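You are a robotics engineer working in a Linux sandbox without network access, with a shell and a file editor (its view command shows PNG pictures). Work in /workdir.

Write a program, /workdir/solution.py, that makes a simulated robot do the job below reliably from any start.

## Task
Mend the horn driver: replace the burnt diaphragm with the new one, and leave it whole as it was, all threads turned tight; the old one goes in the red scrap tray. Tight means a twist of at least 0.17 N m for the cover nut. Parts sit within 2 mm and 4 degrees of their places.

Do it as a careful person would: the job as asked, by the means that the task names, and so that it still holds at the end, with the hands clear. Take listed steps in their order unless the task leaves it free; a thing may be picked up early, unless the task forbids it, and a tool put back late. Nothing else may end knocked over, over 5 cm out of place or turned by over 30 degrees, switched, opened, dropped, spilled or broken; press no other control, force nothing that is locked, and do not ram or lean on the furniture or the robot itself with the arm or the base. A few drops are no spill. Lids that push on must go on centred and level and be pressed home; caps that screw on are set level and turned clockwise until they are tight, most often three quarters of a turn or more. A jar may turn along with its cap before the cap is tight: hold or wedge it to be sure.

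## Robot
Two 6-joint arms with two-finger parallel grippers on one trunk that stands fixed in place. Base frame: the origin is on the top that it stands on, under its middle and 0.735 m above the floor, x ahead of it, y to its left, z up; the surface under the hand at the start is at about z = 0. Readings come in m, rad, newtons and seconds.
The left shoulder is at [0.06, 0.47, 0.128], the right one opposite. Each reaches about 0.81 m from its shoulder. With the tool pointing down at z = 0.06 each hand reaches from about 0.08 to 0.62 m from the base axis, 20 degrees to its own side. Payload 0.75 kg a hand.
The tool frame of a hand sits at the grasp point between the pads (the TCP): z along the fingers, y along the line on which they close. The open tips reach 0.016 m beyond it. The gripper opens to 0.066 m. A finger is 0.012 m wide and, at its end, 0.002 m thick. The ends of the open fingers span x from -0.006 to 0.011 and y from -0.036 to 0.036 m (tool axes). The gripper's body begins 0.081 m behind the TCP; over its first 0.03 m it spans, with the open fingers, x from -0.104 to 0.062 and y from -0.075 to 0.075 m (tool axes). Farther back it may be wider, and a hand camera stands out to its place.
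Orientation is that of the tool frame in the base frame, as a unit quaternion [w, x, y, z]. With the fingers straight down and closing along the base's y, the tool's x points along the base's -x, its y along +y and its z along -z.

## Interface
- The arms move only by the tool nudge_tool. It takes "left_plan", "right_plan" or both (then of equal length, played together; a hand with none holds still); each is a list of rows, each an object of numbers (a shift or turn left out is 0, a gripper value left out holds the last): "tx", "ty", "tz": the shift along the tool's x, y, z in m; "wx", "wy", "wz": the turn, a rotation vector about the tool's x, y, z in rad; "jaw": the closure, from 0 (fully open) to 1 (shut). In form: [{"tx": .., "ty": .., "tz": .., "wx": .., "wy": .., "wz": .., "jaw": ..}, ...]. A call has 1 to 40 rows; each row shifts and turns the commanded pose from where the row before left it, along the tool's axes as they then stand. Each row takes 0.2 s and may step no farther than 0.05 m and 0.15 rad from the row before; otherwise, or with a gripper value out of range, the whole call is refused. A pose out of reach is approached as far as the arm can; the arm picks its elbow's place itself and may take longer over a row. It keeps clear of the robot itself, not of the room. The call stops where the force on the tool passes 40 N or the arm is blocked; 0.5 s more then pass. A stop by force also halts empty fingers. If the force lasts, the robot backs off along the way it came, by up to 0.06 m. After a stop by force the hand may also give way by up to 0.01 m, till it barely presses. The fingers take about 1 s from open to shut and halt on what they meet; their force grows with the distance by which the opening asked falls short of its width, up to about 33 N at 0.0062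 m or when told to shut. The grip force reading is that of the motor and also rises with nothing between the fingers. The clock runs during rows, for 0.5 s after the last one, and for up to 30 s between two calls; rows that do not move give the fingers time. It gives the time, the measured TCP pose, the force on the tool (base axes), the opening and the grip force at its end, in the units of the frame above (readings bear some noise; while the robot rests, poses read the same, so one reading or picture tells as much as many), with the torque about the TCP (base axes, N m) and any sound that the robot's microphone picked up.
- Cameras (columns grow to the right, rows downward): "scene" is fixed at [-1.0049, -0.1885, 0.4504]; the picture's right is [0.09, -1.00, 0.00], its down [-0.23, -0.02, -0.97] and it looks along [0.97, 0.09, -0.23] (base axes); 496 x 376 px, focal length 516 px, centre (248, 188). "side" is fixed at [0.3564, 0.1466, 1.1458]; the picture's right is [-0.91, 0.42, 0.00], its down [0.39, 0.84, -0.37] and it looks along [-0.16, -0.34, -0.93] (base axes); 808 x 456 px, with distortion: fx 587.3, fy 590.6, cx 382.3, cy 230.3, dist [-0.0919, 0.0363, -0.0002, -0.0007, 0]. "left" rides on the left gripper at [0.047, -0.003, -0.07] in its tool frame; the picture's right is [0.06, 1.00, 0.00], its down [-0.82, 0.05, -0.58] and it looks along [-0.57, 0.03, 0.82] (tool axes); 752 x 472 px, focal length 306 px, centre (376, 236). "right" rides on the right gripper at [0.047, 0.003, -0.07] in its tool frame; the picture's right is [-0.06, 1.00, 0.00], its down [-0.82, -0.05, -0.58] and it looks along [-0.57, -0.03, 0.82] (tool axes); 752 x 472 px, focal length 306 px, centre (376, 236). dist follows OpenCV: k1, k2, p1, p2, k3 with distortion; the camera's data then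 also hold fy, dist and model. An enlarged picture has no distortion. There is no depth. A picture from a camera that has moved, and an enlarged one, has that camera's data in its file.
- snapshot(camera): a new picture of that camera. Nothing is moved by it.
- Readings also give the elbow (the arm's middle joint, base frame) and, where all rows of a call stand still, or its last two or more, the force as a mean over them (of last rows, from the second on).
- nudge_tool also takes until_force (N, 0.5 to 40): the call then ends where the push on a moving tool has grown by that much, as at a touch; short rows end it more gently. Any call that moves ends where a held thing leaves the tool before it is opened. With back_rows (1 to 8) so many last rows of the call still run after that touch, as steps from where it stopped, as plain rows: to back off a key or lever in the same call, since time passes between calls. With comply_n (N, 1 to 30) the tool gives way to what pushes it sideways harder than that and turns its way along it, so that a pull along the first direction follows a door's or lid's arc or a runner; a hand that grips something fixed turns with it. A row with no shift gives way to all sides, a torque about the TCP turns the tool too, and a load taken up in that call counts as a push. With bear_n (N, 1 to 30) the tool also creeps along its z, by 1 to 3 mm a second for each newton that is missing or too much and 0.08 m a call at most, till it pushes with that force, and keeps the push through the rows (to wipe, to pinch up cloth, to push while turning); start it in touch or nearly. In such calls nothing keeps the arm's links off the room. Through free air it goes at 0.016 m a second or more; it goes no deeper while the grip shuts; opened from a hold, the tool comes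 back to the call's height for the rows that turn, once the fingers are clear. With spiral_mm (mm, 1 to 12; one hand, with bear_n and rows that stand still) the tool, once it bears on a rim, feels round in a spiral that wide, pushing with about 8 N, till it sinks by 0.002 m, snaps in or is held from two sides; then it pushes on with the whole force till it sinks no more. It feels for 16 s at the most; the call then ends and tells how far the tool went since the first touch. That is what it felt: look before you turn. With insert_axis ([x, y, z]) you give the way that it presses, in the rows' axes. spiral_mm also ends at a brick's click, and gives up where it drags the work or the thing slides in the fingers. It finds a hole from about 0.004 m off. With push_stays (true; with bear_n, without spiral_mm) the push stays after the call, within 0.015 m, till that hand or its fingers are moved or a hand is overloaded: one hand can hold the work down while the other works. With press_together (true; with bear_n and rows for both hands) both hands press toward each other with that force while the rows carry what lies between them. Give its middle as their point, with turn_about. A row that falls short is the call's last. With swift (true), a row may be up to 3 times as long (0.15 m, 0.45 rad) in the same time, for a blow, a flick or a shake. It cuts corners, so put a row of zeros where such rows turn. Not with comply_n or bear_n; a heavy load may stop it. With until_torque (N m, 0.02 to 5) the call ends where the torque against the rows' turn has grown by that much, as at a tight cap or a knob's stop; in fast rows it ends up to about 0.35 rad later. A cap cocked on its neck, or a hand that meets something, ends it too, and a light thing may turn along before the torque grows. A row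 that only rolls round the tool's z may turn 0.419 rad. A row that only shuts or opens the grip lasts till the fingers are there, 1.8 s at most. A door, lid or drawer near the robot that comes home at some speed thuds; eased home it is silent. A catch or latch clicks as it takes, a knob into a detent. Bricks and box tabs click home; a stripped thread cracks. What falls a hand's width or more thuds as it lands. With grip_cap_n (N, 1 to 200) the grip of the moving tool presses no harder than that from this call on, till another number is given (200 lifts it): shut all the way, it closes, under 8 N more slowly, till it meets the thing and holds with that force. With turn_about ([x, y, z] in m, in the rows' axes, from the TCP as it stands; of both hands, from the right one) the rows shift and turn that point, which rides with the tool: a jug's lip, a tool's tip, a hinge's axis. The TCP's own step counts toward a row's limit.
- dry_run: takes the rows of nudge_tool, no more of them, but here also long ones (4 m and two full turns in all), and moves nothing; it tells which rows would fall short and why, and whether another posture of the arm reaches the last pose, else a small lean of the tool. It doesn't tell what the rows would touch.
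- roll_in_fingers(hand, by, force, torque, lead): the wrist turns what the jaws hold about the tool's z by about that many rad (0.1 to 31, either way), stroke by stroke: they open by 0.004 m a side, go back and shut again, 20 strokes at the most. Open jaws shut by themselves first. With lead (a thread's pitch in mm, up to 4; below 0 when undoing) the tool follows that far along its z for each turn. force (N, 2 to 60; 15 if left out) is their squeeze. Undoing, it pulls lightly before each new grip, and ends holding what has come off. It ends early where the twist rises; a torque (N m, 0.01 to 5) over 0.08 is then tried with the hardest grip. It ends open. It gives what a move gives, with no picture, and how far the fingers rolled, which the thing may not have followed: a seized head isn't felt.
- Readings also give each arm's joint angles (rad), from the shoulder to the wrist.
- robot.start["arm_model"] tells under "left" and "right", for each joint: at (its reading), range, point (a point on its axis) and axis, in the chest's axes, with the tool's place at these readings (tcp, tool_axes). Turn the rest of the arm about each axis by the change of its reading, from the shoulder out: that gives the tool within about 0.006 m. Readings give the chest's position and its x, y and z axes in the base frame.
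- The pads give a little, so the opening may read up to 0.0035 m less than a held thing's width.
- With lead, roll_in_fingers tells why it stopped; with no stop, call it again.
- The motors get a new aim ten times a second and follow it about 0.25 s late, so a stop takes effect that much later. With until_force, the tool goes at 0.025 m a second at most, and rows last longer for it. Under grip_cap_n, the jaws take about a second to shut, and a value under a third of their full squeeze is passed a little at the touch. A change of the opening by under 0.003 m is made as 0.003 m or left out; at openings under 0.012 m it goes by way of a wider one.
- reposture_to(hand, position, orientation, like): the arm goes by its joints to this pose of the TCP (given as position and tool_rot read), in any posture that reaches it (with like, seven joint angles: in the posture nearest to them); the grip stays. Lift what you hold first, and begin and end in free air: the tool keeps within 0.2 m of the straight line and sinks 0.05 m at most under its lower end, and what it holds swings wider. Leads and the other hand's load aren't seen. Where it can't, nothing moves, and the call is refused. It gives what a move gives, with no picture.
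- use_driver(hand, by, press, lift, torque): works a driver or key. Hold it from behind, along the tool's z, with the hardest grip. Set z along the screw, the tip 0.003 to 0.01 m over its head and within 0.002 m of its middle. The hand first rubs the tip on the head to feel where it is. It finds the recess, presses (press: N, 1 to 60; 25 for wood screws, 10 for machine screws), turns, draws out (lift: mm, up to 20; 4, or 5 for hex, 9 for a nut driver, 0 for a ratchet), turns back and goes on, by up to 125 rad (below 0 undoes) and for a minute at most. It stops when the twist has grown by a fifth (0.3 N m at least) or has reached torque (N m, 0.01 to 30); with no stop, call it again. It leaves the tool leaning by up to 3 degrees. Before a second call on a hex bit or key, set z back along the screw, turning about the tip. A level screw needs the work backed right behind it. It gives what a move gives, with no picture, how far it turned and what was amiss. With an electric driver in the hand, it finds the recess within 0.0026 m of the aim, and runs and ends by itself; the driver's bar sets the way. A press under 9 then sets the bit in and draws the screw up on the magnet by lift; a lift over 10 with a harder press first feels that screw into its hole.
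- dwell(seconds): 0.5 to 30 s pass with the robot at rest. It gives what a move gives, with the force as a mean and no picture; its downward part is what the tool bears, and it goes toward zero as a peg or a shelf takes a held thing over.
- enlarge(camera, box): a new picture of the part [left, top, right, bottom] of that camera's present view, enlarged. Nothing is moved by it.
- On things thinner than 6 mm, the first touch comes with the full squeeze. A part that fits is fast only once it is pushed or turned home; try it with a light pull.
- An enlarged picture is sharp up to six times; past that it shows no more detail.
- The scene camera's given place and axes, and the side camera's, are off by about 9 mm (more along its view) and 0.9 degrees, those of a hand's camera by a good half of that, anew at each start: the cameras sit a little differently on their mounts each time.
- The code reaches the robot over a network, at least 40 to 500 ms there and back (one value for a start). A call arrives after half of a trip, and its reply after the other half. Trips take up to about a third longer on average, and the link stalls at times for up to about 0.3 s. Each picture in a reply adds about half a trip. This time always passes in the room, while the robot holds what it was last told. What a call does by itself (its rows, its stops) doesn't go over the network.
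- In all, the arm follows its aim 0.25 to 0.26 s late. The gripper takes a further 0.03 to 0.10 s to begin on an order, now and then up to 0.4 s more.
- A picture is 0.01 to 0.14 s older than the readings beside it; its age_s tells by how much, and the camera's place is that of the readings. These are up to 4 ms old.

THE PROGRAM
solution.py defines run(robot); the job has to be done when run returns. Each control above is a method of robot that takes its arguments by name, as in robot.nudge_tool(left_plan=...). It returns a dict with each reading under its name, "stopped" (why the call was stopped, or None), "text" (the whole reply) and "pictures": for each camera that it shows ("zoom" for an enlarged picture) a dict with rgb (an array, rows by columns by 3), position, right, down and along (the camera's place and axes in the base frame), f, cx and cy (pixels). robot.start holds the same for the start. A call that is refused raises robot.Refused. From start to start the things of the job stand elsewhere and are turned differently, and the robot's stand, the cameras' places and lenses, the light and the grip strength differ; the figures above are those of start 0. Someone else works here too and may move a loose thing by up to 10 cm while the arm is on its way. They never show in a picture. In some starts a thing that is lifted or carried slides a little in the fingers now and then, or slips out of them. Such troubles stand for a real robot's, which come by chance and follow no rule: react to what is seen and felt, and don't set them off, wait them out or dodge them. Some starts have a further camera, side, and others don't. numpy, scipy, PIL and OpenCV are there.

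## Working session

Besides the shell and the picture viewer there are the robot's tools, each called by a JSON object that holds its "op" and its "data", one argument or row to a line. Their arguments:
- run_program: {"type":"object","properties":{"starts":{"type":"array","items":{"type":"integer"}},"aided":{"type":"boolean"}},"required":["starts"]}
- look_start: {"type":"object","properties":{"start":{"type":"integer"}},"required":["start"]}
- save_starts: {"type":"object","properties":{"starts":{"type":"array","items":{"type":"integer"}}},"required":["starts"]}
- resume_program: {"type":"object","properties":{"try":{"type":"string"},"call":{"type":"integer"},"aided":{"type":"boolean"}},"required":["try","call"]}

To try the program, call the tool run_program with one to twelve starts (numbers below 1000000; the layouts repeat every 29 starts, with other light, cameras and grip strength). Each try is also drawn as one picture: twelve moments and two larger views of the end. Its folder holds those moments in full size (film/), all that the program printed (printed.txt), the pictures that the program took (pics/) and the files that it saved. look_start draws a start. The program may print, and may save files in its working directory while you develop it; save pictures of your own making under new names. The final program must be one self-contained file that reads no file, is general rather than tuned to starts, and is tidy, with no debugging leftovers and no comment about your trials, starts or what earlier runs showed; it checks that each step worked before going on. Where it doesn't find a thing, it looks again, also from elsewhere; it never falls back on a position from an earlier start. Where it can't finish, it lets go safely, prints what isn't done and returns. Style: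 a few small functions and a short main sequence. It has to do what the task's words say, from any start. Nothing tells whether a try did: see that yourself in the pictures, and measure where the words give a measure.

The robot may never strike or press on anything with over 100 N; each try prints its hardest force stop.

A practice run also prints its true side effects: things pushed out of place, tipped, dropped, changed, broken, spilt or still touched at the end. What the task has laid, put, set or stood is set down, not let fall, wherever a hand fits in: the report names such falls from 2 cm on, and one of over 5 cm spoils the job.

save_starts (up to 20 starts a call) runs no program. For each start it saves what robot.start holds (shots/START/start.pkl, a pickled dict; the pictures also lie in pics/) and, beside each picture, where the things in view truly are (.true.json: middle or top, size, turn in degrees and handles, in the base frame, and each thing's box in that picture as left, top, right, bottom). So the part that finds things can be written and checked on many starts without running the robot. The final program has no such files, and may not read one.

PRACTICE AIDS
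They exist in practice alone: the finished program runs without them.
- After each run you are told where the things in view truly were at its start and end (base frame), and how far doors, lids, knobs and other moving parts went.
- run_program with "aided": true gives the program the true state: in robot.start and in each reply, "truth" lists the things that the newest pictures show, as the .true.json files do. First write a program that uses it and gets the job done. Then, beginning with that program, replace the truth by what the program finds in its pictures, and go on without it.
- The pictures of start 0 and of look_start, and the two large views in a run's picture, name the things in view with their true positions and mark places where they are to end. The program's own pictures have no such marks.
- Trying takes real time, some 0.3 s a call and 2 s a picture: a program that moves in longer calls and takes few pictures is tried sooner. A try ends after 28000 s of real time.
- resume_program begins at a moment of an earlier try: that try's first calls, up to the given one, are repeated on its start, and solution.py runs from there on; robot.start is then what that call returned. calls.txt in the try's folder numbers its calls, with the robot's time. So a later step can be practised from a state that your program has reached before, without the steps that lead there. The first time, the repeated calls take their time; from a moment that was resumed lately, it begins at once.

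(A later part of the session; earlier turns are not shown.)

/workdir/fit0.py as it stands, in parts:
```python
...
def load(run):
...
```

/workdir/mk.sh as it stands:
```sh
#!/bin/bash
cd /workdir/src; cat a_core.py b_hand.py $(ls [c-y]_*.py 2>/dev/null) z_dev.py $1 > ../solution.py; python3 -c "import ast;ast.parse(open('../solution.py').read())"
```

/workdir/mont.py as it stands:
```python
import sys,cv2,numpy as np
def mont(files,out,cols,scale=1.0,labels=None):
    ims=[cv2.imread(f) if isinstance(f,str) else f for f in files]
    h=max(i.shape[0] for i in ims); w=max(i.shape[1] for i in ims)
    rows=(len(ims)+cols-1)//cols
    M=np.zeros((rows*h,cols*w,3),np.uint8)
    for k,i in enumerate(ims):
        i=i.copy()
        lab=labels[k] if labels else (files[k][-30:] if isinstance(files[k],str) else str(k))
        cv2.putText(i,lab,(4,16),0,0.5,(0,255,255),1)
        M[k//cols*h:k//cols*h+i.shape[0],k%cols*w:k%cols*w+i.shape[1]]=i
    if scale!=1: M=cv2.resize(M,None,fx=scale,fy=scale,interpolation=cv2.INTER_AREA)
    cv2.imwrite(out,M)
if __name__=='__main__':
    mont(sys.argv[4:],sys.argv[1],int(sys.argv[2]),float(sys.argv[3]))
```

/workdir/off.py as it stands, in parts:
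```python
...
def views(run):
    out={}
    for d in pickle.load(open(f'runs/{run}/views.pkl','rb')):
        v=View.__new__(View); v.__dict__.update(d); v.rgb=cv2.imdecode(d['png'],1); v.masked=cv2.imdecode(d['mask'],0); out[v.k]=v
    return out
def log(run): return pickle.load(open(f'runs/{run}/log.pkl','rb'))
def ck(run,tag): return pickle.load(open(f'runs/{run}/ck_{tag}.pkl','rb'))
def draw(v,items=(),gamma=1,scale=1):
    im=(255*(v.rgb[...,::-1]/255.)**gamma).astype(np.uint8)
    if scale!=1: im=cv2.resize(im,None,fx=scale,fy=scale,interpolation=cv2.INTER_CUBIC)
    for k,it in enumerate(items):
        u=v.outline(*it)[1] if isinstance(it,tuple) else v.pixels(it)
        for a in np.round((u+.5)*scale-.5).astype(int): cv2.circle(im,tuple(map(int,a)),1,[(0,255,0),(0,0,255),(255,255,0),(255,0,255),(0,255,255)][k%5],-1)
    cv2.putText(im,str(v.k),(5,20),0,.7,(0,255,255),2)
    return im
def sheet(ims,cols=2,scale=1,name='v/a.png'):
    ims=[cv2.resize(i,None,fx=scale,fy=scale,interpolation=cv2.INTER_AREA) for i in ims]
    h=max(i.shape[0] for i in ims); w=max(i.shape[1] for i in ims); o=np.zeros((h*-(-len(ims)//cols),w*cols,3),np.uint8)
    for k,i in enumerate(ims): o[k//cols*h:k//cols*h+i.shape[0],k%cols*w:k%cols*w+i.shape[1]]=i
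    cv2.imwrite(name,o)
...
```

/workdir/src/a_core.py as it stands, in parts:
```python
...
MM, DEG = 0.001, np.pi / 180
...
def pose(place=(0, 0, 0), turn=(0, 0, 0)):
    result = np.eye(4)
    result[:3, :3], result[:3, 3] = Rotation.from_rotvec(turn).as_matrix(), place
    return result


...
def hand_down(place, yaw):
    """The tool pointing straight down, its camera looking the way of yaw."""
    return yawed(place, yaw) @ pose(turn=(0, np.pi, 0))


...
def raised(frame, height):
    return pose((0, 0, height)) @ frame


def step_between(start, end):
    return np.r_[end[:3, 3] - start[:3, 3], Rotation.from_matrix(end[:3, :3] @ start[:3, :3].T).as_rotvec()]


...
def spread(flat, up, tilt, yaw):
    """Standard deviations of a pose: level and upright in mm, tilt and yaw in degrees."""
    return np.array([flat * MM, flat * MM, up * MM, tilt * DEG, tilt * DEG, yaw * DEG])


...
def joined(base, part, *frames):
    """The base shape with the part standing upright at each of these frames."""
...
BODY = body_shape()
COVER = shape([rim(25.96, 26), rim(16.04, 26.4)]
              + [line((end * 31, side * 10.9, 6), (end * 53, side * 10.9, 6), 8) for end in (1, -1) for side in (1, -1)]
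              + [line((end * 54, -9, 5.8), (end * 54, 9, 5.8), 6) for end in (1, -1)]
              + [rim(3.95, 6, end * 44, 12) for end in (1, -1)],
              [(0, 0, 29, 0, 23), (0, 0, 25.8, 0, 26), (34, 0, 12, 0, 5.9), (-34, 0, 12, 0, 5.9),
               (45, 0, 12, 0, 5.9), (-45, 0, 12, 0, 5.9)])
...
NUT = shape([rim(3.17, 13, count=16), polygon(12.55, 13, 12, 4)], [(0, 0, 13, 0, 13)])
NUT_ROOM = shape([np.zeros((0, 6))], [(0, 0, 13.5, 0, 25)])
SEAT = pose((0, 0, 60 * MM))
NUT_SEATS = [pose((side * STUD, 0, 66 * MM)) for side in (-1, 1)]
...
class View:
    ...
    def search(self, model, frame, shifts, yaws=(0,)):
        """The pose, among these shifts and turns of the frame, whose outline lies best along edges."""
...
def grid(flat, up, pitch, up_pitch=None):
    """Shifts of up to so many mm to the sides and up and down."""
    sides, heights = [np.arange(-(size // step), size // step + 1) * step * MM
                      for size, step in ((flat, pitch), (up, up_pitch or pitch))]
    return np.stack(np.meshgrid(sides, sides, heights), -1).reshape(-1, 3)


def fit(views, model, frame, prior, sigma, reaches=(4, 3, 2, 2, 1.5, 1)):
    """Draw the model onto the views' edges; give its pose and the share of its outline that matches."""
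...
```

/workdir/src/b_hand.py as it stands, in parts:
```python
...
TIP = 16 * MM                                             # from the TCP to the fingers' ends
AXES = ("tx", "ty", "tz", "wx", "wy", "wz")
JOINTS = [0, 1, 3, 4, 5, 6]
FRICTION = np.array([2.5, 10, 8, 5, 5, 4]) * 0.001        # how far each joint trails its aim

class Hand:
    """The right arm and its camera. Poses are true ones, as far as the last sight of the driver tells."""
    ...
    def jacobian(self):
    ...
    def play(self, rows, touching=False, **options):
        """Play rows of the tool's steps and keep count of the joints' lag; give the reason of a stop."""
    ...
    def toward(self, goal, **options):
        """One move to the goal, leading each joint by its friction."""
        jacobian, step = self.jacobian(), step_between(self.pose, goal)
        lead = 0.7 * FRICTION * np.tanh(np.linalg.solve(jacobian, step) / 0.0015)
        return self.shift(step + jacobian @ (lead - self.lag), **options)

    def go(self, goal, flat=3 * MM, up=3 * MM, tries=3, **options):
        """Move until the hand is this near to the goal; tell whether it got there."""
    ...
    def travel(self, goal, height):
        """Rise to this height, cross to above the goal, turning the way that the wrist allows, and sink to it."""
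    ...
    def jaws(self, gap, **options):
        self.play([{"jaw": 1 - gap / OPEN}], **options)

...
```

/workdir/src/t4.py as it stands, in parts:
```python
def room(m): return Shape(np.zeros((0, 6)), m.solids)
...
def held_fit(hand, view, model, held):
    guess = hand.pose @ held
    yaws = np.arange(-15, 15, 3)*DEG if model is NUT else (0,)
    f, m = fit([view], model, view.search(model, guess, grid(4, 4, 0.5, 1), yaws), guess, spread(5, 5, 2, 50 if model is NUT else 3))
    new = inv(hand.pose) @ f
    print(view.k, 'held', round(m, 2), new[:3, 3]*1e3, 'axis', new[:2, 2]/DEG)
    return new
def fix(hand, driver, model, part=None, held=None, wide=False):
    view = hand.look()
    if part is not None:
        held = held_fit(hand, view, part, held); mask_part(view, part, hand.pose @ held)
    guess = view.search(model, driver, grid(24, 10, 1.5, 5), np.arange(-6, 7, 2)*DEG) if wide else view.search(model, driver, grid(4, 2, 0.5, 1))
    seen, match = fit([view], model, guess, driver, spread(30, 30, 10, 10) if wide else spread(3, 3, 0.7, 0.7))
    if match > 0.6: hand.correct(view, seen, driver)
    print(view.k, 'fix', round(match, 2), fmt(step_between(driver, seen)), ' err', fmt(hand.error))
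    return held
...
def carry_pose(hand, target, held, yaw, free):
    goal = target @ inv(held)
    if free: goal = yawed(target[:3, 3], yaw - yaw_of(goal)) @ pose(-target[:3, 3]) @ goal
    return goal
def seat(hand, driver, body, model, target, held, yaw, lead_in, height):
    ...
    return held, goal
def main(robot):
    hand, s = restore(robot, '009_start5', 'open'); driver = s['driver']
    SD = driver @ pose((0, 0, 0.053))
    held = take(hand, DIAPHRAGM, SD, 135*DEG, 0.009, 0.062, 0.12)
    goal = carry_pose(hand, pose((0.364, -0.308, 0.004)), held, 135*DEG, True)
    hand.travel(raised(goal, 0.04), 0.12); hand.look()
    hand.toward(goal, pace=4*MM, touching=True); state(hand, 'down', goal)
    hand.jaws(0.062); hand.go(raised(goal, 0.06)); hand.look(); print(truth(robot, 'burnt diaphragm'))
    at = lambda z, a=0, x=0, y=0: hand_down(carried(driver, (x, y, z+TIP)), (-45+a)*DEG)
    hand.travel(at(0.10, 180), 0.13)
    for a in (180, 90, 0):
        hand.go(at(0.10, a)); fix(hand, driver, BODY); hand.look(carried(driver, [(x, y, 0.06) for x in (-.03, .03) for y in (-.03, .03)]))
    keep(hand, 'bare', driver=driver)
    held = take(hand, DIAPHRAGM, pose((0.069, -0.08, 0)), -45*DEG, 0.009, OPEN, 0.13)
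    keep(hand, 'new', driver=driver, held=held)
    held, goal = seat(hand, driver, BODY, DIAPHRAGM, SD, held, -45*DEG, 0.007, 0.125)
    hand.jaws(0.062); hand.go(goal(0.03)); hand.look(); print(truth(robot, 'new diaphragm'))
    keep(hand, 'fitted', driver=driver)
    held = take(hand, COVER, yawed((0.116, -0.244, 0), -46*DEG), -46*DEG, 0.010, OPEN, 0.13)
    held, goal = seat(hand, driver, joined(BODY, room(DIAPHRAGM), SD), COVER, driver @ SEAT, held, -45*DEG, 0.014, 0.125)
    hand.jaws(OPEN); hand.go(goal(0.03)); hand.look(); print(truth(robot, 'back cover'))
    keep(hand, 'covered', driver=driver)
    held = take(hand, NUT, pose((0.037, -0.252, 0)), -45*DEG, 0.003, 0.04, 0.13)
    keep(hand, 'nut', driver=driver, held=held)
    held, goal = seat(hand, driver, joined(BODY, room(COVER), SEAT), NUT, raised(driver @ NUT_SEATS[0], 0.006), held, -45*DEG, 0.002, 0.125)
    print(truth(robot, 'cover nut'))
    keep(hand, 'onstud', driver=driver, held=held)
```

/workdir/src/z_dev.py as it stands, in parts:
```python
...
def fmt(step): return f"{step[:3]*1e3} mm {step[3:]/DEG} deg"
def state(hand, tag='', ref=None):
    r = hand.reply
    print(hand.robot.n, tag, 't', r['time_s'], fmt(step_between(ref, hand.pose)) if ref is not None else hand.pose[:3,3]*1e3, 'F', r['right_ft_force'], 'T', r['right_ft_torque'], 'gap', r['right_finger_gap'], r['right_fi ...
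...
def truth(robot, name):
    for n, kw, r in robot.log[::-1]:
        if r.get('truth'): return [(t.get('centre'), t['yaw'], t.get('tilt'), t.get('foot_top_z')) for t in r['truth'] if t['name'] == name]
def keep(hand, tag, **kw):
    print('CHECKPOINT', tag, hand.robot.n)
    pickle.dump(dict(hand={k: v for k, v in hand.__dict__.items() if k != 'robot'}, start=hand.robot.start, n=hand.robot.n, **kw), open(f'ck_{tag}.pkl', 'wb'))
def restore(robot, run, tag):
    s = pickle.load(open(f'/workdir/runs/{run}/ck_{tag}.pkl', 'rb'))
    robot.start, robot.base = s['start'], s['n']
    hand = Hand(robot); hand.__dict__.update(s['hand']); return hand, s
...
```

```bash
cd /workdir; head -52 runs/010_start5/printed.txt | cut -c1-165; python3 - <<'E'
exec(open('off.py').read())
V=views('010_start5'); print(list(V)); K=list(V)
sheet([draw(V[k],gamma=.7) for k in (K[2],K[3],K[4],K[6],K[8],K[13])],2,1)
E
```

```text
182 part 0.96 [-0.04  0.02 -0.42] mm [ 0.65 -0.06 -0.02] deg
185 part 0.95 [-0.08 -0.13  0.41] mm [-0.29  0.28  0.02] deg
186 grip t 438.9 [-1.08 -0.29 -1.69] mm [-0.08  0.07 -0.06] deg F [-1.6, -2.3, 3.6] T [0.02, 0.12, -0.01] gap 0.0483 33.0 w -1.258  
187 lift t 441.2 [ 0.02 -0.79 -4.59] mm [-0.71  0.35  0.05] deg F [-0.9, 0.5, -3.9] T [0.22, -0.03, 0.0] gap 0.0482 33.4 w -1.264  
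188 held 0.9 [ 0.28 -0.09 23.16] axis [0.44 0.21]
195 down t 452.1 [ 0.63 -0.02  0.94] mm [0.28 0.03 0.04] deg F [-1.0, -0.5, 8.6] T [-0.06, 0.24, -0.03] gap 0.0482 32.8 w -1.876  
[([0.367, -0.309, 0.015], -45.0, 0, [0.004, 0.027])]
205 fix 0.94 [0.12 0.33 0.19] mm [ 0.03  0.03 -0.03] deg  err [-2.38  2.62  0.71] mm [ 1.24  0.6  -2.22] deg
209 fix 0.93 [ 0.21 -1.6   0.2 ] mm [-0.16  0.18 -0.07] deg  err [-2.95  3.91  0.51] mm [ 1.4   0.42 -2.15] deg
213 fix 0.97 [-0.77  0.29 -0.37] mm [-0.06  0.21  0.17] deg  err [-2.59  3.49  0.88] mm [ 1.47  0.21 -2.31] deg
CHECKPOINT bare 214
221 part 0.82 [2.7  0.04 0.52] mm [-0.38  0.24 -0.  ] deg
224 part 0.81 [-0.85 -0.6  -0.62] mm [ 0.19 -0.1  -0.01] deg
229 grip t 489.4 [-0.24 -0.45 -2.22] mm [-0.15 -0.11  0.38] deg F [0.5, 2.8, -0.8] T [0.01, 0.03, -0.03] gap 0.0481 33.6 w 2.279  
230 lift t 491.4 [-0.54 -2.75 -6.22] mm [-0.72  0.02  0.09] deg F [0.9, 0.0, -4.4] T [0.16, -0.04, 0.02] gap 0.0481 32.7 w 2.285  
231 held 0.88 [-0.16 -0.08 22.77] axis [ 0.11 -0.25]
CHECKPOINT new 231
236 held 0.95 [-0.12  0.06 22.77] axis [ 0.01 -0.77]
236 fix 0.95 [ 0.04 -0.36  0.19] mm [ 0.06 -0.    0.11] deg  err [-2.62  3.95  0.7 ] mm [ 1.41  0.21 -2.43] deg
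241 held 0.9 [-0.15  0.07 22.8 ] axis [ 0.06 -0.82]
241 fix 0.96 [-0.42  0.22 -0.03] mm [-0.    0.05 -0.06] deg  err [-2.28  3.73  0.73] mm [ 1.42  0.16 -2.36] deg
  miss [-0.42  1.34  0.07] mm [ 0.03 -0.13 -0.09] deg
243 held 0.9 [-0.14  0.07 22.79] axis [ 0.07 -0.81]
243 fix 0.93 [ 0.23 -0.02 -0.12] mm [0.07 0.02 0.11] deg  err [-2.55  3.85  0.85] mm [ 1.35  0.14 -2.47] deg
  miss [-0.06 -0.09 -0.06] mm [-0.21  0.03  0.53] deg
244 down t 506.0 [0.36 0.99 0.66] mm [ 0.16 -0.14 -0.17] deg F [-1.9, -2.5, 12.8] T [-0.05, -0.04, -0.07] gap 0.0481 33.0 w 1.864  
245 held 0.9 [-0.14  0.05 22.8 ] axis [ 0.   -0.81]
245 fix 0.96 [ 0.2  -0.09 -0.03] mm [-0.07 -0.13 -0.03] deg  err [-2.58  3.85  0.88] mm [ 1.41  0.26 -2.44] deg
  SEATED [0.31 1.07 0.68] mm [ 0.28 -0.07 44.51] deg
[([0.216, -0.144, 0.064], 102.0, 0, [0.053, 0.076])]
CHECKPOINT fitted 249
255 part 0.91 [ 1.85 -0.68  0.08] mm [-0.53  0.24  0.26] deg
259 part 0.92 [-0.41  0.15  0.09] mm [ 0.62 -0.48  0.44] deg
260 grip t 522.9 [ 0.18  0.08 -0.28] mm [-0.06  0.03 -0.49] deg F [0.2, -3.1, -0.4] T [0.08, 0.02, -0.04] gap 0.0571 32.9 w 2.093  
261 lift t 524.8 [-1.92  0.38 -0.38] mm [-0.28  0.37  0.13] deg F [-0.8, -0.1, -6.0] T [0.2, 0.0, -0.03] gap 0.0571 32.7 w 2.08  
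262 held 0.96 [-0.19  0.16 25.65] axis [ 0.25 -0.52]
267 held 0.91 [-0.24  0.07 25.75] axis [ 0.3  -0.32]
267 fix 0.98 [-0.16  0.23  0.25] mm [ 0.03  0.13 -0.  ] deg  err [-2.68  3.68  0.63] mm [ 1.39  0.13 -2.44] deg
272 held 0.89 [-0.22  0.05 25.74] axis [ 0.26 -0.27]
272 fix 0.95 [ 0.01  0.08 -0.32] mm [ 0.1   0.02 -0.05] deg  err [-2.73  3.78  0.95] mm [ 1.28  0.11 -2.39] deg
  miss [ 0.51 -0.35  1.89] mm [ 0.11 -0.2  -0.28] deg
274 held 0.9 [-0.22  0.06 25.73] axis [ 0.27 -0.3 ]
274 fix 0.95 [-0.14 -0.22  0.05] mm [ 0.01  0.07 -0.01] deg  err [-2.71  4.02  0.89] mm [ 1.27  0.04 -2.37] deg
  miss [ 0.3  -0.5   0.44] mm [0.06 0.04 0.06] deg
275 down t 540.5 [-0.4   0.5  -0.04] mm [ 0.62 -0.21 -0.17] deg F [1.3, 1.6, 8.2] T [-0.33, 0.26, 0.03] gap 0.057 33.1 w 1.862  
276 held 0.86 [-0.37  0.08 25.68] axis [ 1.08 -0.33]
276 fix 0.98 [ 0.1  -0.05 -0.06] mm [-0.19 -0.2  -0.05] deg  err [-2.51  3.79  0.96] mm [ 1.45  0.25 -2.33] deg
  SEATED [-0.06  0.53  0.08] mm [ 0.25 -0.6   0.06] deg
[([0.215, -0.145, 0.073], -45.0, 0, [0.06, 0.086])]
CHECKPOINT covered 279
285 part 1.0 [3.36 0.51 1.11] mm [-0.08 -0.26  8.1 ] deg
290 part 1.0 [-0.57 -0.21 -0.51] mm [ 0.12 -0.16  0.23] deg
[182, 185, 188, 194, 199, 205, 206, 209, 210, 213, 214, 221, 224, 231, 236, 241, 243, 245, 249, 255, 259, 262, 267, 272, 274, 276, 279, 285, 290, 293, 298, 303, 308, 312, 314]
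```

View /workdir/v/a.png

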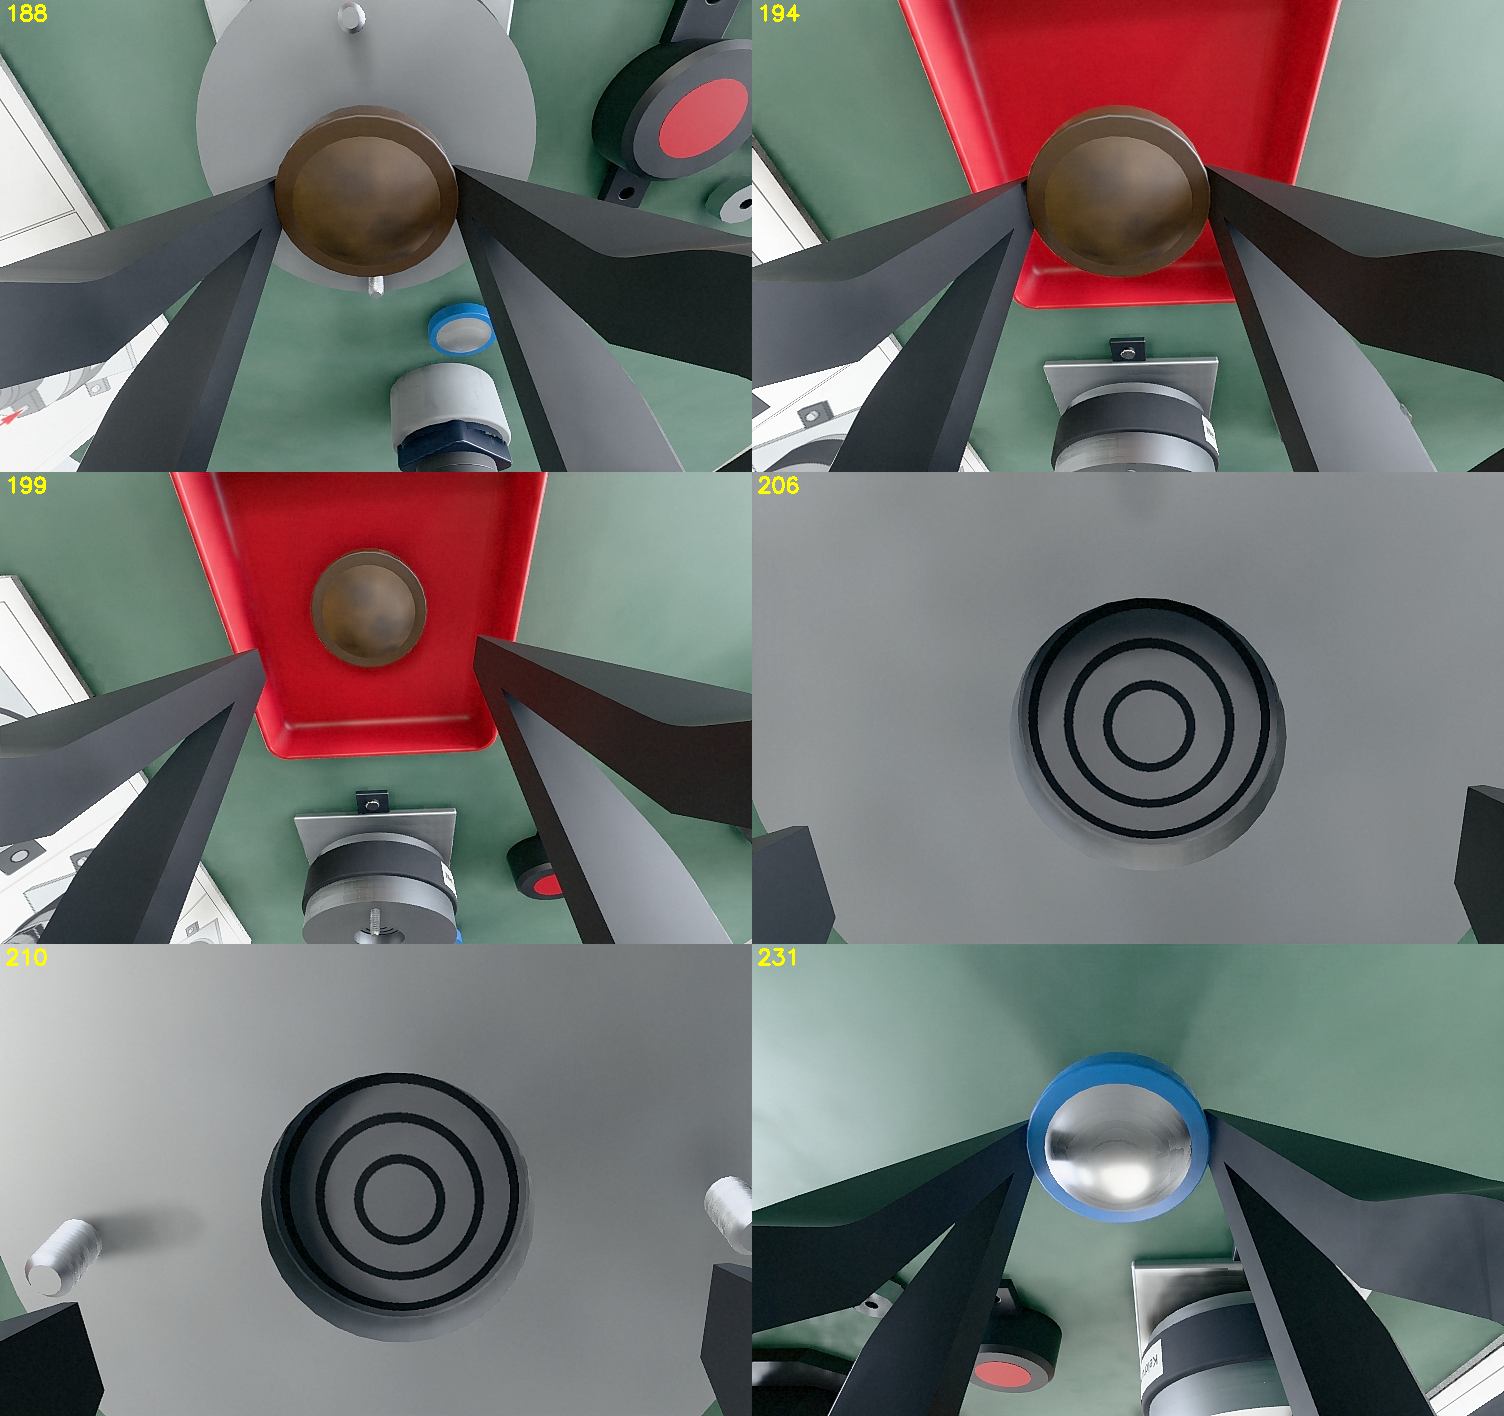

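```bash
cd /workdir && cat > /tmp/o3.py <<'E'
exec(open('off.py').read())
L=log('009_start5')+log('010_start5')[1:]
class R: pass
r=R(); r.start=ck('009_start5','open')['start']; h=Hand(r); aim=h.reading
rows=[]; prevq=np.array(r.start['right_joint angles'])[JOINTS]; prevlag=np.zeros(6)
for k,(name,kw,rep) in enumerate(L):
    if name!='nudge_tool': continue
    for row in kw['right_plan']:
        s=[row.get(n,0) for n in AXES]; aim=aim@pose(s[:3],s[3:])
    h.reply=rep; q=np.array(rep['right_joint angles'])[JOINTS]
    lag=np.linalg.solve(h.jacobian(),step_between(h.reading,aim))
    rows.append((k,(q-prevq)*1e3,lag*1e3,(lag-prevlag+q-prevq)*1e3,rep['right_finger_force'])); prevq=q; prevlag=lag
np.set_printoptions(precision=0,suppress=True)
f=lambda a:' '.join(f'{x:5.0f}' for x in a)
g=lambda a:' '.join(f'{x:5.1f}' for x in a)
print('k    commanded dq                      | moved dq                             | lag')
for k,dq,lag,cmd,F in rows:
    if 232<=k<=244 or 263<=k<=275 or 294<=k: print(k,f(cmd),'|',f(dq),'|',g(lag))
pickle.dump(rows,open('/tmp/rows.pkl','wb'))
print(h.jacobian()[:3].round(3).tolist())
E
python3 /tmp/o3.py
```

```text
k    commanded dq                      | moved dq                             | lag
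232    -1  -132  -124    -5   258    -4 |     0  -126  -130     3   258    -9 |  -1.2  -4.7  20.0  12.5 -46.2  -6.9
233  -421   -78   105    -5   -25  -419 |  -422   -79    77     0   -10  -419 |  -0.3  -3.2  48.2   7.3 -61.6  -7.3
234     1     0    19    -7   -23     9 |     0     0    14    -7   -19     0 |   0.6  -2.9  52.9   7.0 -65.7   1.3
235     2    60    56    -1  -100    11 |     0    28    75    -1  -112    11 |   2.6  29.4  33.9   6.8 -54.0   1.0
237    -1    25    12     3   -20   -10 |     0    23    12     0   -16     0 |   1.7  31.6  33.6   9.3 -58.1  -8.8
238     1    -1    -9    -2     6    -1 |     0     0     2     0     0    -4 |   2.5  30.4  22.4   7.2 -51.6  -5.7
239    -0    -0    -6     0     1     4 |     0     2    -3     0     4     0 |   2.4  28.3  19.7   7.6 -55.0  -1.2
240     1    -3    -3    -1    -6    -1 |    -2     0    -4     1     0    -5 |   4.9  25.7  20.4   5.2 -61.2   3.2
242     3     5    -1     2     6     7 |     2     0     0     2    -4    12 |   6.3  30.2  19.1   4.8 -51.6  -2.2
244    -2    16    27     1   -36   -12 |     0    14    11    -2   -26    -7 |   4.1  31.9  35.0   7.7 -62.0  -7.5
263     1  -173  -152     4   330     1 |     4  -157  -166     0   323     2 |   1.3  16.0  32.8  14.2 -59.6 -10.8
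264  -201   413  -445    -5    32  -201 |  -201   407  -438     0    21  -206 |   1.4  21.9  25.9   9.2 -48.2  -5.4
265    -5    12    -2    -1     3    -7 |    -7    12    -5     3     4   -10 |   3.4  22.3  29.3   4.9 -49.1  -2.3
266     3    17    37    -5   -49     9 |     2    18    19    -5   -32     7 |   4.4  21.0  47.6   4.6 -66.4   0.1
268    -3    13    29     3   -48   -15 |     0    12    31     0   -47    -5 |   1.3  22.0  46.1   7.6 -67.5 -10.0
269    -0   -13    -1     0     0    -1 |     0     0     2     0    -7    -6 |   1.1   8.6  43.0   8.1 -60.3  -5.2
270     0    -6    -5     1     5     4 |     0     0     2     2     2     0 |   1.2   2.3  36.0   6.9 -57.0  -1.1
271     1    -3    -1    -3     4     1 |     0    -2     0     0     0    -3 |   2.5   1.4  35.1   3.8 -53.5   3.3
273    -0    -4     2     1    -2     2 |     0    -5     0     0     0     5 |   2.0   2.7  36.8   5.1 -55.6   0.1
275    -3    42    33     7   -59    -9 |    -3    15    36     3   -63    -2 |   1.8  29.7  33.5   8.9 -51.9  -6.4
294    -3  -206  -164    -1   377    -7 |     2  -183  -174     0   358     0 |   5.4  15.2  25.0  12.4 -53.7  -5.4
295  -431   517  -564    -9    47  -427 |  -423   514  -566    -5    44  -424 |  -2.4  18.4  27.1   8.5 -50.7  -8.5
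296   -12    14    13     3   -11    -7 |   -12     9     0     4    -7   -12 |  -2.2  23.6  40.6   7.7 -54.5  -3.1
297     1    26    42    -3   -69     6 |    -2    23    40     0   -62     0 |   1.0  26.8  42.4   4.8 -61.5   3.0
299     8    17    18   -13   -33    13 |    -2    16    21    -6   -33     1 |  11.0  27.6  39.6  -2.4 -62.0  14.7
300     7   -14    -0    -6    -2    12 |     9     0     5   -15    -7    20 |   9.4  13.5  34.6   6.9 -56.6   6.6
301    -2    -5    -9     8     6   -10 |     0    -2     0     3    -1    -4 |   7.2  10.3  25.5  11.8 -49.9   0.7
302     0    -3    -0     5     2    -6 |     0     0     0     0     1     0 |   7.7   7.4  25.4  16.3 -49.0  -5.0
304    -7    -3    14     4   -13    -9 |    -5     0     6     9   -12   -14 |   6.1   4.8  33.7  11.2 -50.2   0.0
305     1    -4   -11    -6    10     5 |     0    -2     1     0     2     0 |   6.6   2.8  21.5   4.8 -42.5   5.4
306    -0    -1    -3    -2     8     3 |     0     0    -1     0     2     0 |   6.3   1.4  19.6   2.9 -36.6   8.2
307    -0    -2    -1    -2     3     2 |     0     0    -6    -4    14     9 |   5.9  -0.5  24.4   4.6 -47.1   1.4
309     5     0     6     7    -7    -2 |     2    -3     0     4     0    -5 |   8.8   2.7  30.3   7.8 -53.6   4.0
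310    -1     8    -5    -5    -2     6 |     0    -2     0     0     0     0 |   8.2  12.7  24.8   2.9 -55.6  10.3
311    -1     4    -2    -2    -7     4 |     0     0     0    -7    -9    14 |   7.4  17.2  22.9   8.0 -53.6   0.1
313    -3     7    19     9   -12   -16 |     1     0     9     3   -12    -6 |   3.7  24.3  33.3  14.1 -53.8  -9.4
[[-0.352, -0.012, -0.108, -0.173, -0.066, -0.0], [0.128, -0.034, -0.305, 0.06, -0.189, -0.0], [0.0, -0.375, -0.27, -0.003, 0.003, 0.0]]
```

```bash
cd /workdir && cat > /tmp/o4.py <<'E'
import pickle,numpy as np
rows=pickle.load(open('/tmp/rows.pkl','rb'))
dq=np.array([r[1] for r in rows]); cmd=np.array([r[3] for r in rows]); F=np.array([r[4] for r in rows])
small=(abs(cmd[:,:5]).max(1)<70)&(abs(cmd[:,:5]).max(1)>0.5)&(abs(cmd[:,5])<70)
for j in range(6):
    best=[]
    for fk in np.arange(0,20,1):
      for extra in (0,1,2,3,4,6):
        lag=0; err=[]
        for k in range(len(rows)):
            t=lag+cmd[k,j]
            pred=0 if abs(t)<=fk+extra else t-np.sign(t)*fk
            if small[k]: err.append(pred-dq[k,j])
            lag=np.clip(t-dq[k,j],-fk-extra,fk+extra)
            if abs(dq[k,j])>4: lag=np.sign(dq[k,j])*fk
        best.append((round(float(np.sqrt(np.mean(np.square(err)))),2),float(fk),extra))
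    print(j,sorted(best)[:4],len(err))
E
python3 /tmp/o4.py
```

```text
0 [(2.1, 3.0, 0), (2.16, 2.0, 0), (2.16, 3.0, 1), (2.16, 3.0, 2)] 151
1 [(3.05, 11.0, 0), (3.06, 10.0, 0), (3.08, 11.0, 1), (3.1, 10.0, 1)] 151
2 [(3.14, 8.0, 0), (3.16, 9.0, 0), (3.17, 8.0, 1), (3.18, 7.0, 0)] 151
3 [(2.83, 3.0, 0), (2.84, 2.0, 0), (2.85, 2.0, 1), (2.86, 3.0, 1)] 151
4 [(4.69, 4.0, 0), (4.7, 4.0, 1), (4.71, 3.0, 0), (4.71, 5.0, 0)] 151
5 [(5.31, 2.0, 0), (5.32, 2.0, 1), (5.34, 2.0, 3), (5.36, 2.0, 2)] 151
```

```bash
cd /workdir && sed -i 's/FRICTION = np.array(\[2.5, 10, 8, 5, 5, 4\])/FRICTION = np.array([3, 12, 10, 4, 6, 4])/' src/b_hand.py && python3 - <<'E'
s=open('src/t4.py').read()
open('src/tlib.py','w').write(s[:s.index('def main')])
open('src/t5.py','w').write(s[:s.index('def main')].replace("    print(view.k, 'held'","    if m < 0.8: print(view.k, 'held'").replace("    print(view.k, 'fix'","    if match < 0.8: print(view.k, 'fix'")+'''
def nut_height(hand, driver, seat, nut):
    fix(hand, driver, joined(joined(BODY, room(COVER), SEAT), NUT_ROOM, *NUT_SEATS)); view = hand.robot.views[-1]
    g = view.search(NUT, nut, grid(1, 3, 0.5, 0.5), np.arange(-15, 15, 3)*DEG)
    f, m = fit([view], NUT, g, nut, spread(0.5, 5, 1, 50))
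    print(view.k, 'NUT', round(m, 2), fmt(step_between(seat, f)))
    return raised(seat, f[2, 3] - seat[2, 3])
def main(robot):
    hand, s = restore(robot, '010_start5', 'nut'); driver, held = s['driver'], s['held']
    body = joined(BODY, room(COVER), SEAT); seat = driver @ NUT_SEATS[0]; target = raised(seat, 0.006)
    goal = lambda z, d=(0, 0): pose((d[0], d[1], 0)) @ carry_pose(hand, raised(target, z), held, -75*DEG, True)
    where = lambda: ((hand.pose @ held) - target)[:3, 3]*1e3
    hand.travel(goal(0.015), 0.125)
    held = fix(hand, driver, body, NUT, held)
    rng = np.random.default_rng(0)
    for trial, r in enumerate((0, 1, 1.5, 2, 2.5, 2, 2, 0)):
        a = rng.uniform(0, 6.28); d = r*MM*np.array([np.cos(a), np.sin(a)])
        hand.go(goal(0.006, d), 0.6*MM, 1.5*MM, 3)
        held = fix(hand, driver, body, NUT, held); print('TRIAL', trial, r, 'hover', where())
        if trial in (5, 6):
            hand.toward(goal(0.002, d), pace=2*MM)
            hand.play([{}]*5, bear_n=8, spiral_mm=3); state(hand, 'spiral')
            held = fix(hand, driver, body, NUT, held); print('   at', where(), held[:3, 3]*1e3)
        else:
            hand.toward(goal(-0.003, d), pace=2*MM, touching=True)
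            for k in range(6):
                held = fix(hand, driver, body, NUT, held); w = where(); print('   at', w, held[:3, 3]*1e3, hand.reply['right_ft_force'])
                if w[2] < 0.8 and norm(w[:2]) < 0.6: break
                hand.toward(goal(-0.003, -w[:2]*MM*0.4*k), pace=2*MM, touching=True)
        if trial < 7: hand.go(goal(0.009), tries=1)
    keep(hand, 'on', driver=driver, held=held)
    at = lambda z, a=0: hand_down(np.r_[seat[:2, 3], z+0.0025+TIP], (-45+a)*DEG)
    hand.play([dict(wz=20*DEG)]*3, touching=True); state(hand, 'first')
    nut = target
    nut = nut_height(hand, driver, seat, nut)
    hand.jaws(0.033); nut = nut_height(hand, driver, seat, nut)
    hand.go(at(nut[2, 3], 30), 1*MM, 1*MM, 3)
    stroke = [dict(jaw=1)] + [dict(wz=20*DEG, tz=0.05*MM)]*3 + [{}, dict(jaw=0.5)] + [dict(wz=-20*DEG)]*3
    for k in range(14):
        left = (nut[2, 3] - seat[2, 3])/MM
        count = min(4, int((left - 0.2)*6))
        if count < 1: break
        hand.play(stroke*(1 if k < 2 else count)); state(hand, 'batch', at(nut[2, 3], 30))
        nut = nut_height(hand, driver, seat, nut)
        miss = step_between(hand.pose, at(nut[2, 3], 30))
        if norm(miss[:2]) > 2*MM or abs(miss[2]) > 1.5*MM: hand.go(at(nut[2, 3], 30), 1*MM, 1*MM, 3)
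    keep(hand, 'near', driver=driver, nut=nut)
    for k in range(5):
        hand.jaws(0); state(hand, 'shut', at(nut[2, 3], 30))
        stopped = hand.play([dict(wz=3*DEG)]*20, until_torque=0.25); state(hand, 'tighten', at(nut[2, 3], 30))
        if stopped: hand.play([{}]*3); state(hand, 'hold', at(nut[2, 3], 30))
        hand.jaws(0.033); nut = nut_height(hand, driver, seat, nut); print(truth(robot, 'cover nut')[:1])
        hand.go(at(nut[2, 3], 30), 1*MM, 1*MM, 3)
    keep(hand, 'tight', driver=driver, nut=nut)
''')
E
sed -i 's/held, -75\*DEG, True)/held, -15*DEG, True)/' src/t5.py; ./mk.sh t5.py
```

```text
(no output)
```

{"op": "resume_program", "data": {
  "try": "010_start5",
  "call": 293,
  "aided": true
}}

```text
start 5: the program crashed; ended at 612 s after 51 calls; force stops 1, the hardest at 40 N; side effects: none; picture: runs/011_start5/film.png
truly, at the start (base frame, m): new diaphragm middle [0.069, -0.08, 0.011], turned 102.0 degrees; back cover middle [0.216, -0.145, 0.073], turned -45.0 degrees; cover nut middle [0.185, -0.114, 0.072], turned -45.0 degrees; cover nut middle [0.247, -0.176, 0.072], turned -45.0 degrees; red scrap tray top [0.364, -0.308, 0.004], turned -45.0 degrees; red scrap tray middle [0.364, -0.308, 0.015], turned -45.0 degrees; leaflet middle [0.424, 0.007, 0.133], turned -47.0 degrees
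truly, at the end (base frame, m): new diaphragm middle [0.216, -0.144, 0.064], turned 102.0 degrees; back cover middle [0.215, -0.145, 0.073], turned -45.0 degrees; cover nut middle [0.185, -0.114, 0.078], turned -38.0 degrees; cover nut middle [0.071, -0.284, 0.007], turned 79.0 degrees; burnt diaphragm middle [0.367, -0.309, 0.015], turned -45.0 degrees; red scrap tray top [0.364, -0.308, 0.004], turned -45.0 degrees; leaflet middle [0.424, 0.007, 0.133], turned -47.0 degrees; red scrap tray middle [0.364, -0.308, 0.015], turned -45.0 degrees
TRIAL 0 0 hover [0.18 0.01 4.74]
   at [-0.32  0.09  0.28] [ 0.75 -0.12 18.78] [-1.3, -4.0, 18.6]
TRIAL 1 1 hover [0.94 1.1  5.14]
   at [0.4  2.78 2.36] [ 0.73 -0.13 18.82] [-0.5, 0.0, 11.2]
   at [0.41 2.88 2.37] [ 0.75 -0.13 18.8 ] [0.8, 0.0, 14.0]
   at [0.47 3.02 2.42] [ 0.77 -0.13 18.77] [0.5, 2.4, 13.5]
   at [0.48 2.91 2.43] [ 0.74 -0.13 18.82] [2.5, 7.6, 9.3]
   at [0.44 2.6  2.4 ] [ 0.72 -0.13 18.83] [1.9, 7.0, 10.1]
   at [-0.31 -0.23  0.7 ] [ 0.32 -0.18 19.03] [-0.1, 1.3, -0.7]
TRIAL 2 1.5 hover [1.39 0.75 6.34]
   at [2.17 2.73 2.26] [ 0.39 -0.21 18.96] [0.2, 0.3, 14.1]
   at [2.33 2.91 2.19] [ 0.32 -0.22 19.05] [1.0, 3.8, 13.1]
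   at [2.23 2.74 2.15] [ 0.26 -0.23 19.12] [3.6, 6.6, 8.3]
   at [1.73 2.19 2.14] [ 0.25 -0.22 19.11] [3.3, 7.4, 7.9]
   at [1.53 2.01 2.12] [ 0.25 -0.23 19.1 ] [3.4, 5.5, 10.2]
   at [-0.26  0.11  0.25] [ 0.49 -0.29 19.39] [4.7, 7.5, -2.2]
TRIAL 3 2 hover [-0.43  0.07  0.41]
   at [-0.37  0.08  0.32] [ 0.85 -0.38 22.75] [-1.7, 4.0, 4.2]
Traceback (most recent call last):
  File "solution.py", line 456, in run
    try: main(spy)
         ~~~~^^^^^
  File "solution.py", line 525, in main
    hand.go(goal(0.006, d), 0.6*MM, 1.5*MM, 3)
    ~~~~~~~^^^^^^^^^^^^^^^^^^^^^^^^^^^^^^^^^^^
  File "solution.py", line 349, in go
    raise Trouble("the hand met something on its way")
<run_path>.Trouble: the hand met something on its way
```

```bash
cd /workdir; python3 - <<'E'
exec(open('off.py').read())
L=log('011_start5')
for k,(n,kw,r) in enumerate(L):
    if k>28 and n=='nudge_tool':
        s=np.sum([[row.get(a,0) for a in AXES] for row in kw['right_plan']],0)
        print(293+k,fmt(s),np.array(r['right_position'])*1e3,r['right_ft_force'],r['right_finger_gap'],r['stopped'] or '')
V=views('011_start5'); K=list(V); print(K)
sheet([draw(V[k],gamma=.7)[80:330,200:560] for k in K[-4:]],2,2)
E
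```

```text
322 [-0.32 -1.78  0.98] mm [0.58 0.14 0.35] deg [ 189.6 -116.9   96.4] [-1.4, -6.5, -1.7] 0.0235 
324 [ 0.42 -2.7  12.78] mm [ 0.33 -0.04 -0.34] deg [ 190.4 -115.2   92.3] [0.2, 0.3, 14.1] 0.0235 
326 [ 1.91 -0.69 -0.04] mm [-0.04 -0.22 -0.15] deg [ 190.4 -115.1   92.3] [1.0, 3.8, 13.1] 0.0235 
328 [ 1.42 -0.88 -4.34] mm [-0.88  0.24  0.1 ] deg [ 190.3 -115.2   92.3] [3.6, 6.6, 8.3] 0.0235 
330 [ 0.62 -1.17  0.43] mm [ 0.03  0.11 -0.14] deg [ 189.8 -116.    92.3] [3.3, 7.4, 7.9] 0.0235 
332 [ 0.2  -1.32  2.46] mm [ 0.54  0.04 -0.  ] deg [ 189.6 -116.2   92.3] [3.4, 5.5, 10.2] 0.0235 
334 [ 0.15 -0.12 -2.97] mm [-0.6  -0.12  0.39] deg [ 188.1 -118.1   90.6] [4.7, 7.5, -2.2] 0.0236 
336 [ -3.74   6.87 -17.89] mm [-1.45 -0.04 -0.18] deg [ 188.4 -118.1   93.1] [-0.8, 3.8, -21.3] 0.0223 
337 [-2.77 -0.36 -1.04] mm [-0.09 -0.29  0.36] deg [ 188.4 -118.    93.2] [0.4, 5.5, -22.6] 0.0222 
338 [-1.25 -0.13 -1.  ] mm [-0.14 -0.05  0.37] deg [ 188.5 -118.1   94.3] [-0.8, 4.9, -22.0] 0.0222 
339 [-0.94 -1.49  1.7 ] mm [-0.05 -0.01 -0.08] deg [ 188.5 -118.1   94.3] [1.2, 9.5, -14.0] 0.0221 
341 [-1.44 -1.63 11.47] mm [0.9  0.02 0.09] deg [ 188.6 -118.1   94.2] [-1.7, 4.0, 4.2] 0.0221 
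343 [  2.19   3.05 -21.47] mm [-1.35  0.07  0.01] deg [ 188.8 -117.9   98.5] [-0.5, 1.7, -13.2] 0.0227 
344 [-1.52 -4.65  1.87] mm [-0.43 -0.06  0.09] deg [ 193.9 -118.3  111.9] [0.6, 2.0, 0.6] 0.0 stopped in row 1 (right hand): the held thing left the tool; the commanded pose is now the measured one
[298, 300, 302, 307, 309, 311, 313, 315, 317, 319, 323, 325, 327, 329, 331, 333, 335, 340, 342]
```

View /workdir/v/a.png

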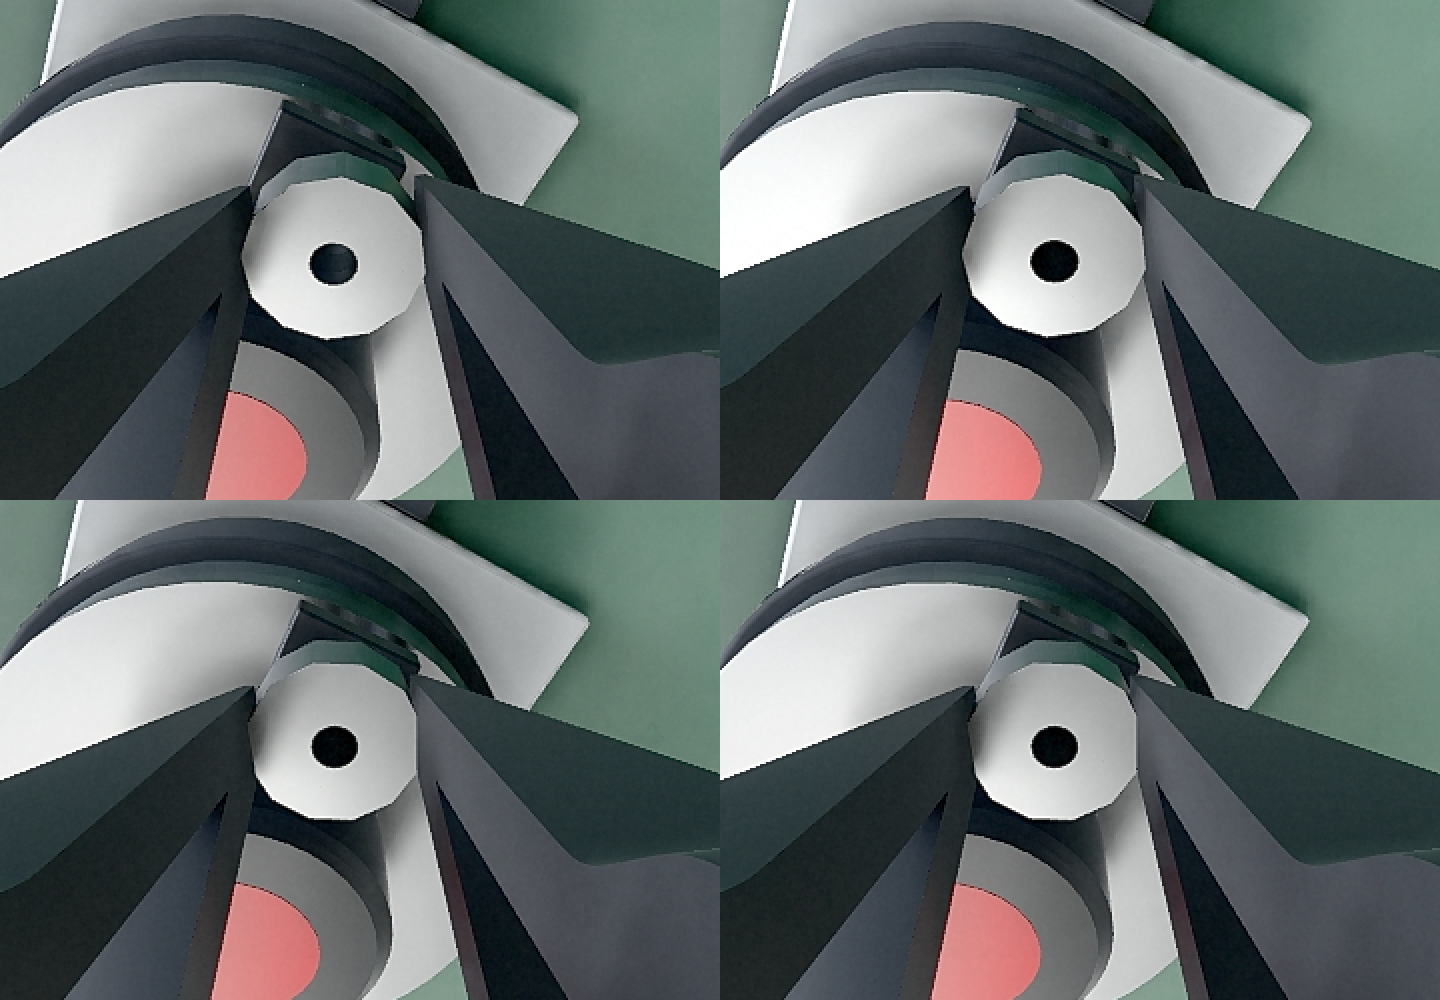

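```bash
cd /workdir && cat > /tmp/o5.py <<'E'
exec(open('off.py').read())
L=log('009_start5')+log('010_start5')[1:117]+log('011_start5')[1:-1]
class R: pass
r=R(); r.start=ck('009_start5','open')['start']; h=Hand(r); aim=h.reading
X=[];T=[];Q=[]
for k,(name,kw,rep) in enumerate(L):
    if name!='nudge_tool': continue
    for row in kw['right_plan']:
        s=[row.get(n,0) for n in AXES]; aim=aim@pose(s[:3],s[3:])
    h.reply=rep; J=h.jacobian()
    X.append(np.linalg.solve(J,step_between(h.reading,aim))); T.append(J.T@np.r_[rep['right_ft_force'],rep['right_ft_torque']]); Q.append(np.array(rep['right_joint angles'])[JOINTS])
X,T,Q=map(np.array,(X,T,Q)); ok=abs(np.diff(Q,axis=0)).max(1)<0.08
dX,dT=np.diff(X,axis=0)[ok],np.diff(T,axis=0)[ok]
for j in range(6):
    k=-(dX[:,j]@dT[:,j])/(dX[:,j]@dX[:,j]); print(j,'K',round(k,1),'resid Nm',np.std(dT[:,j]+k*dX[:,j]).round(3),'-> mrad',(np.std(dT[:,j]+k*dX[:,j])/k*1e3/1.414).round(1),'std dX',(dX[:,j].std()*1e3).round(1), 'tau pct',np.percentile(T[:,j],[5,25,50,75,95]).round(2))
for j in range(6): print(j, np.sort(np.unique(Q[100:130,j]))[:12])
E
python3 /tmp/o5.py | sed 's/  */ /g'; python3 - <<'E'
import pickle,numpy as np
L=pickle.load(open('/workdir/runs/011_start5/log.pkl','rb'))
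print([r['right_joint angles'] for n,k,r in L if n=='nudge_tool'][6:16])
E
```

```text
0 K 21.8 resid Nm 0.307 -> mrad 10.0 std dX 2.8 tau pct [-0.32 -0.12 0.01 0.15 0.38]
1 K 109.0 resid Nm 1.334 -> mrad 8.7 std dX 9.4 tau pct [-3.69 -0.49 0.07 0.58 1.32]
2 K 174.7 resid Nm 1.078 -> mrad 4.4 std dX 7.3 tau pct [-2.53 -1.29 -0.31 1. 2.1 ]
3 K 6.5 resid Nm 0.154 -> mrad 16.6 std dX 3.6 tau pct [-0.18 -0.06 0.02 0.08 0.18]
4 K 3.1 resid Nm 0.692 -> mrad 159.7 std dX 6.5 tau pct [-1.22 -0.58 -0.11 0.28 1.03]
5 K -0.6 resid Nm 0.035 -> mrad -43.5 std dX 5.4 tau pct [-0.05 -0.02 0. 0.02 0.04]
0 [0.49 0.5 0.51 1.12 1.12 1.12 1.13 1.13 1.13 1.31 1.31 1.32]
1 [-0.36 -0.35 -0.34 -0.28 -0.18 -0.14 -0.12 0.01 0.02 0.06 0.07 0.07]
2 [1.83 1.84 1.84 1.84 1.85 1.86 1.87 1.87 1.87 1.87 1.88 1.9 ]
3 [-0.04 -0.03 -0.03 -0.03 -0.02 -0.02 -0.02 -0.02 -0.02 -0.01 -0.01 -0.01]
4 [0.8 0.81 0.88 1.03 1.07 1.09 1.09 1.1 1.1 1.16 1.19 1.2 ]
5 [-1.9 -1.89 -1.86 -1.28 -1.26 -1.26 -1.26 -1.26 -0.49 -0.48 0.31 0.32]
[[1.223, 0.157, 0.0, 1.84, -0.005, 1.166, 1.442], [1.222, 0.154, 0.0, 1.838, -0.005, 1.168, 1.443], [1.227, 0.152, 0.0, 1.836, -0.017, 1.168, 1.454], [1.227, 0.15, 0.0, 1.836, -0.016, 1.164, 1.456], [1.222, 0.148, 0.0, 1.847, 0.0, 1.141, 1.443], [1.222, 0.148, 0.0, 1.848, 0.0, 1.141, 1.443], [1.222, 0.148, 0.0, 1.848, 0.0, 1.14, 1.442], [1.222, 0.143, 0.0, 1.855, 0.0, 1.131, 1.442], [1.222, 0.141, 0.0, 1.857, 0.0, 1.127, 1.442], [1.222, 0.14, 0.0, 1.866, 0.002, 1.129, 1.442]]
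```

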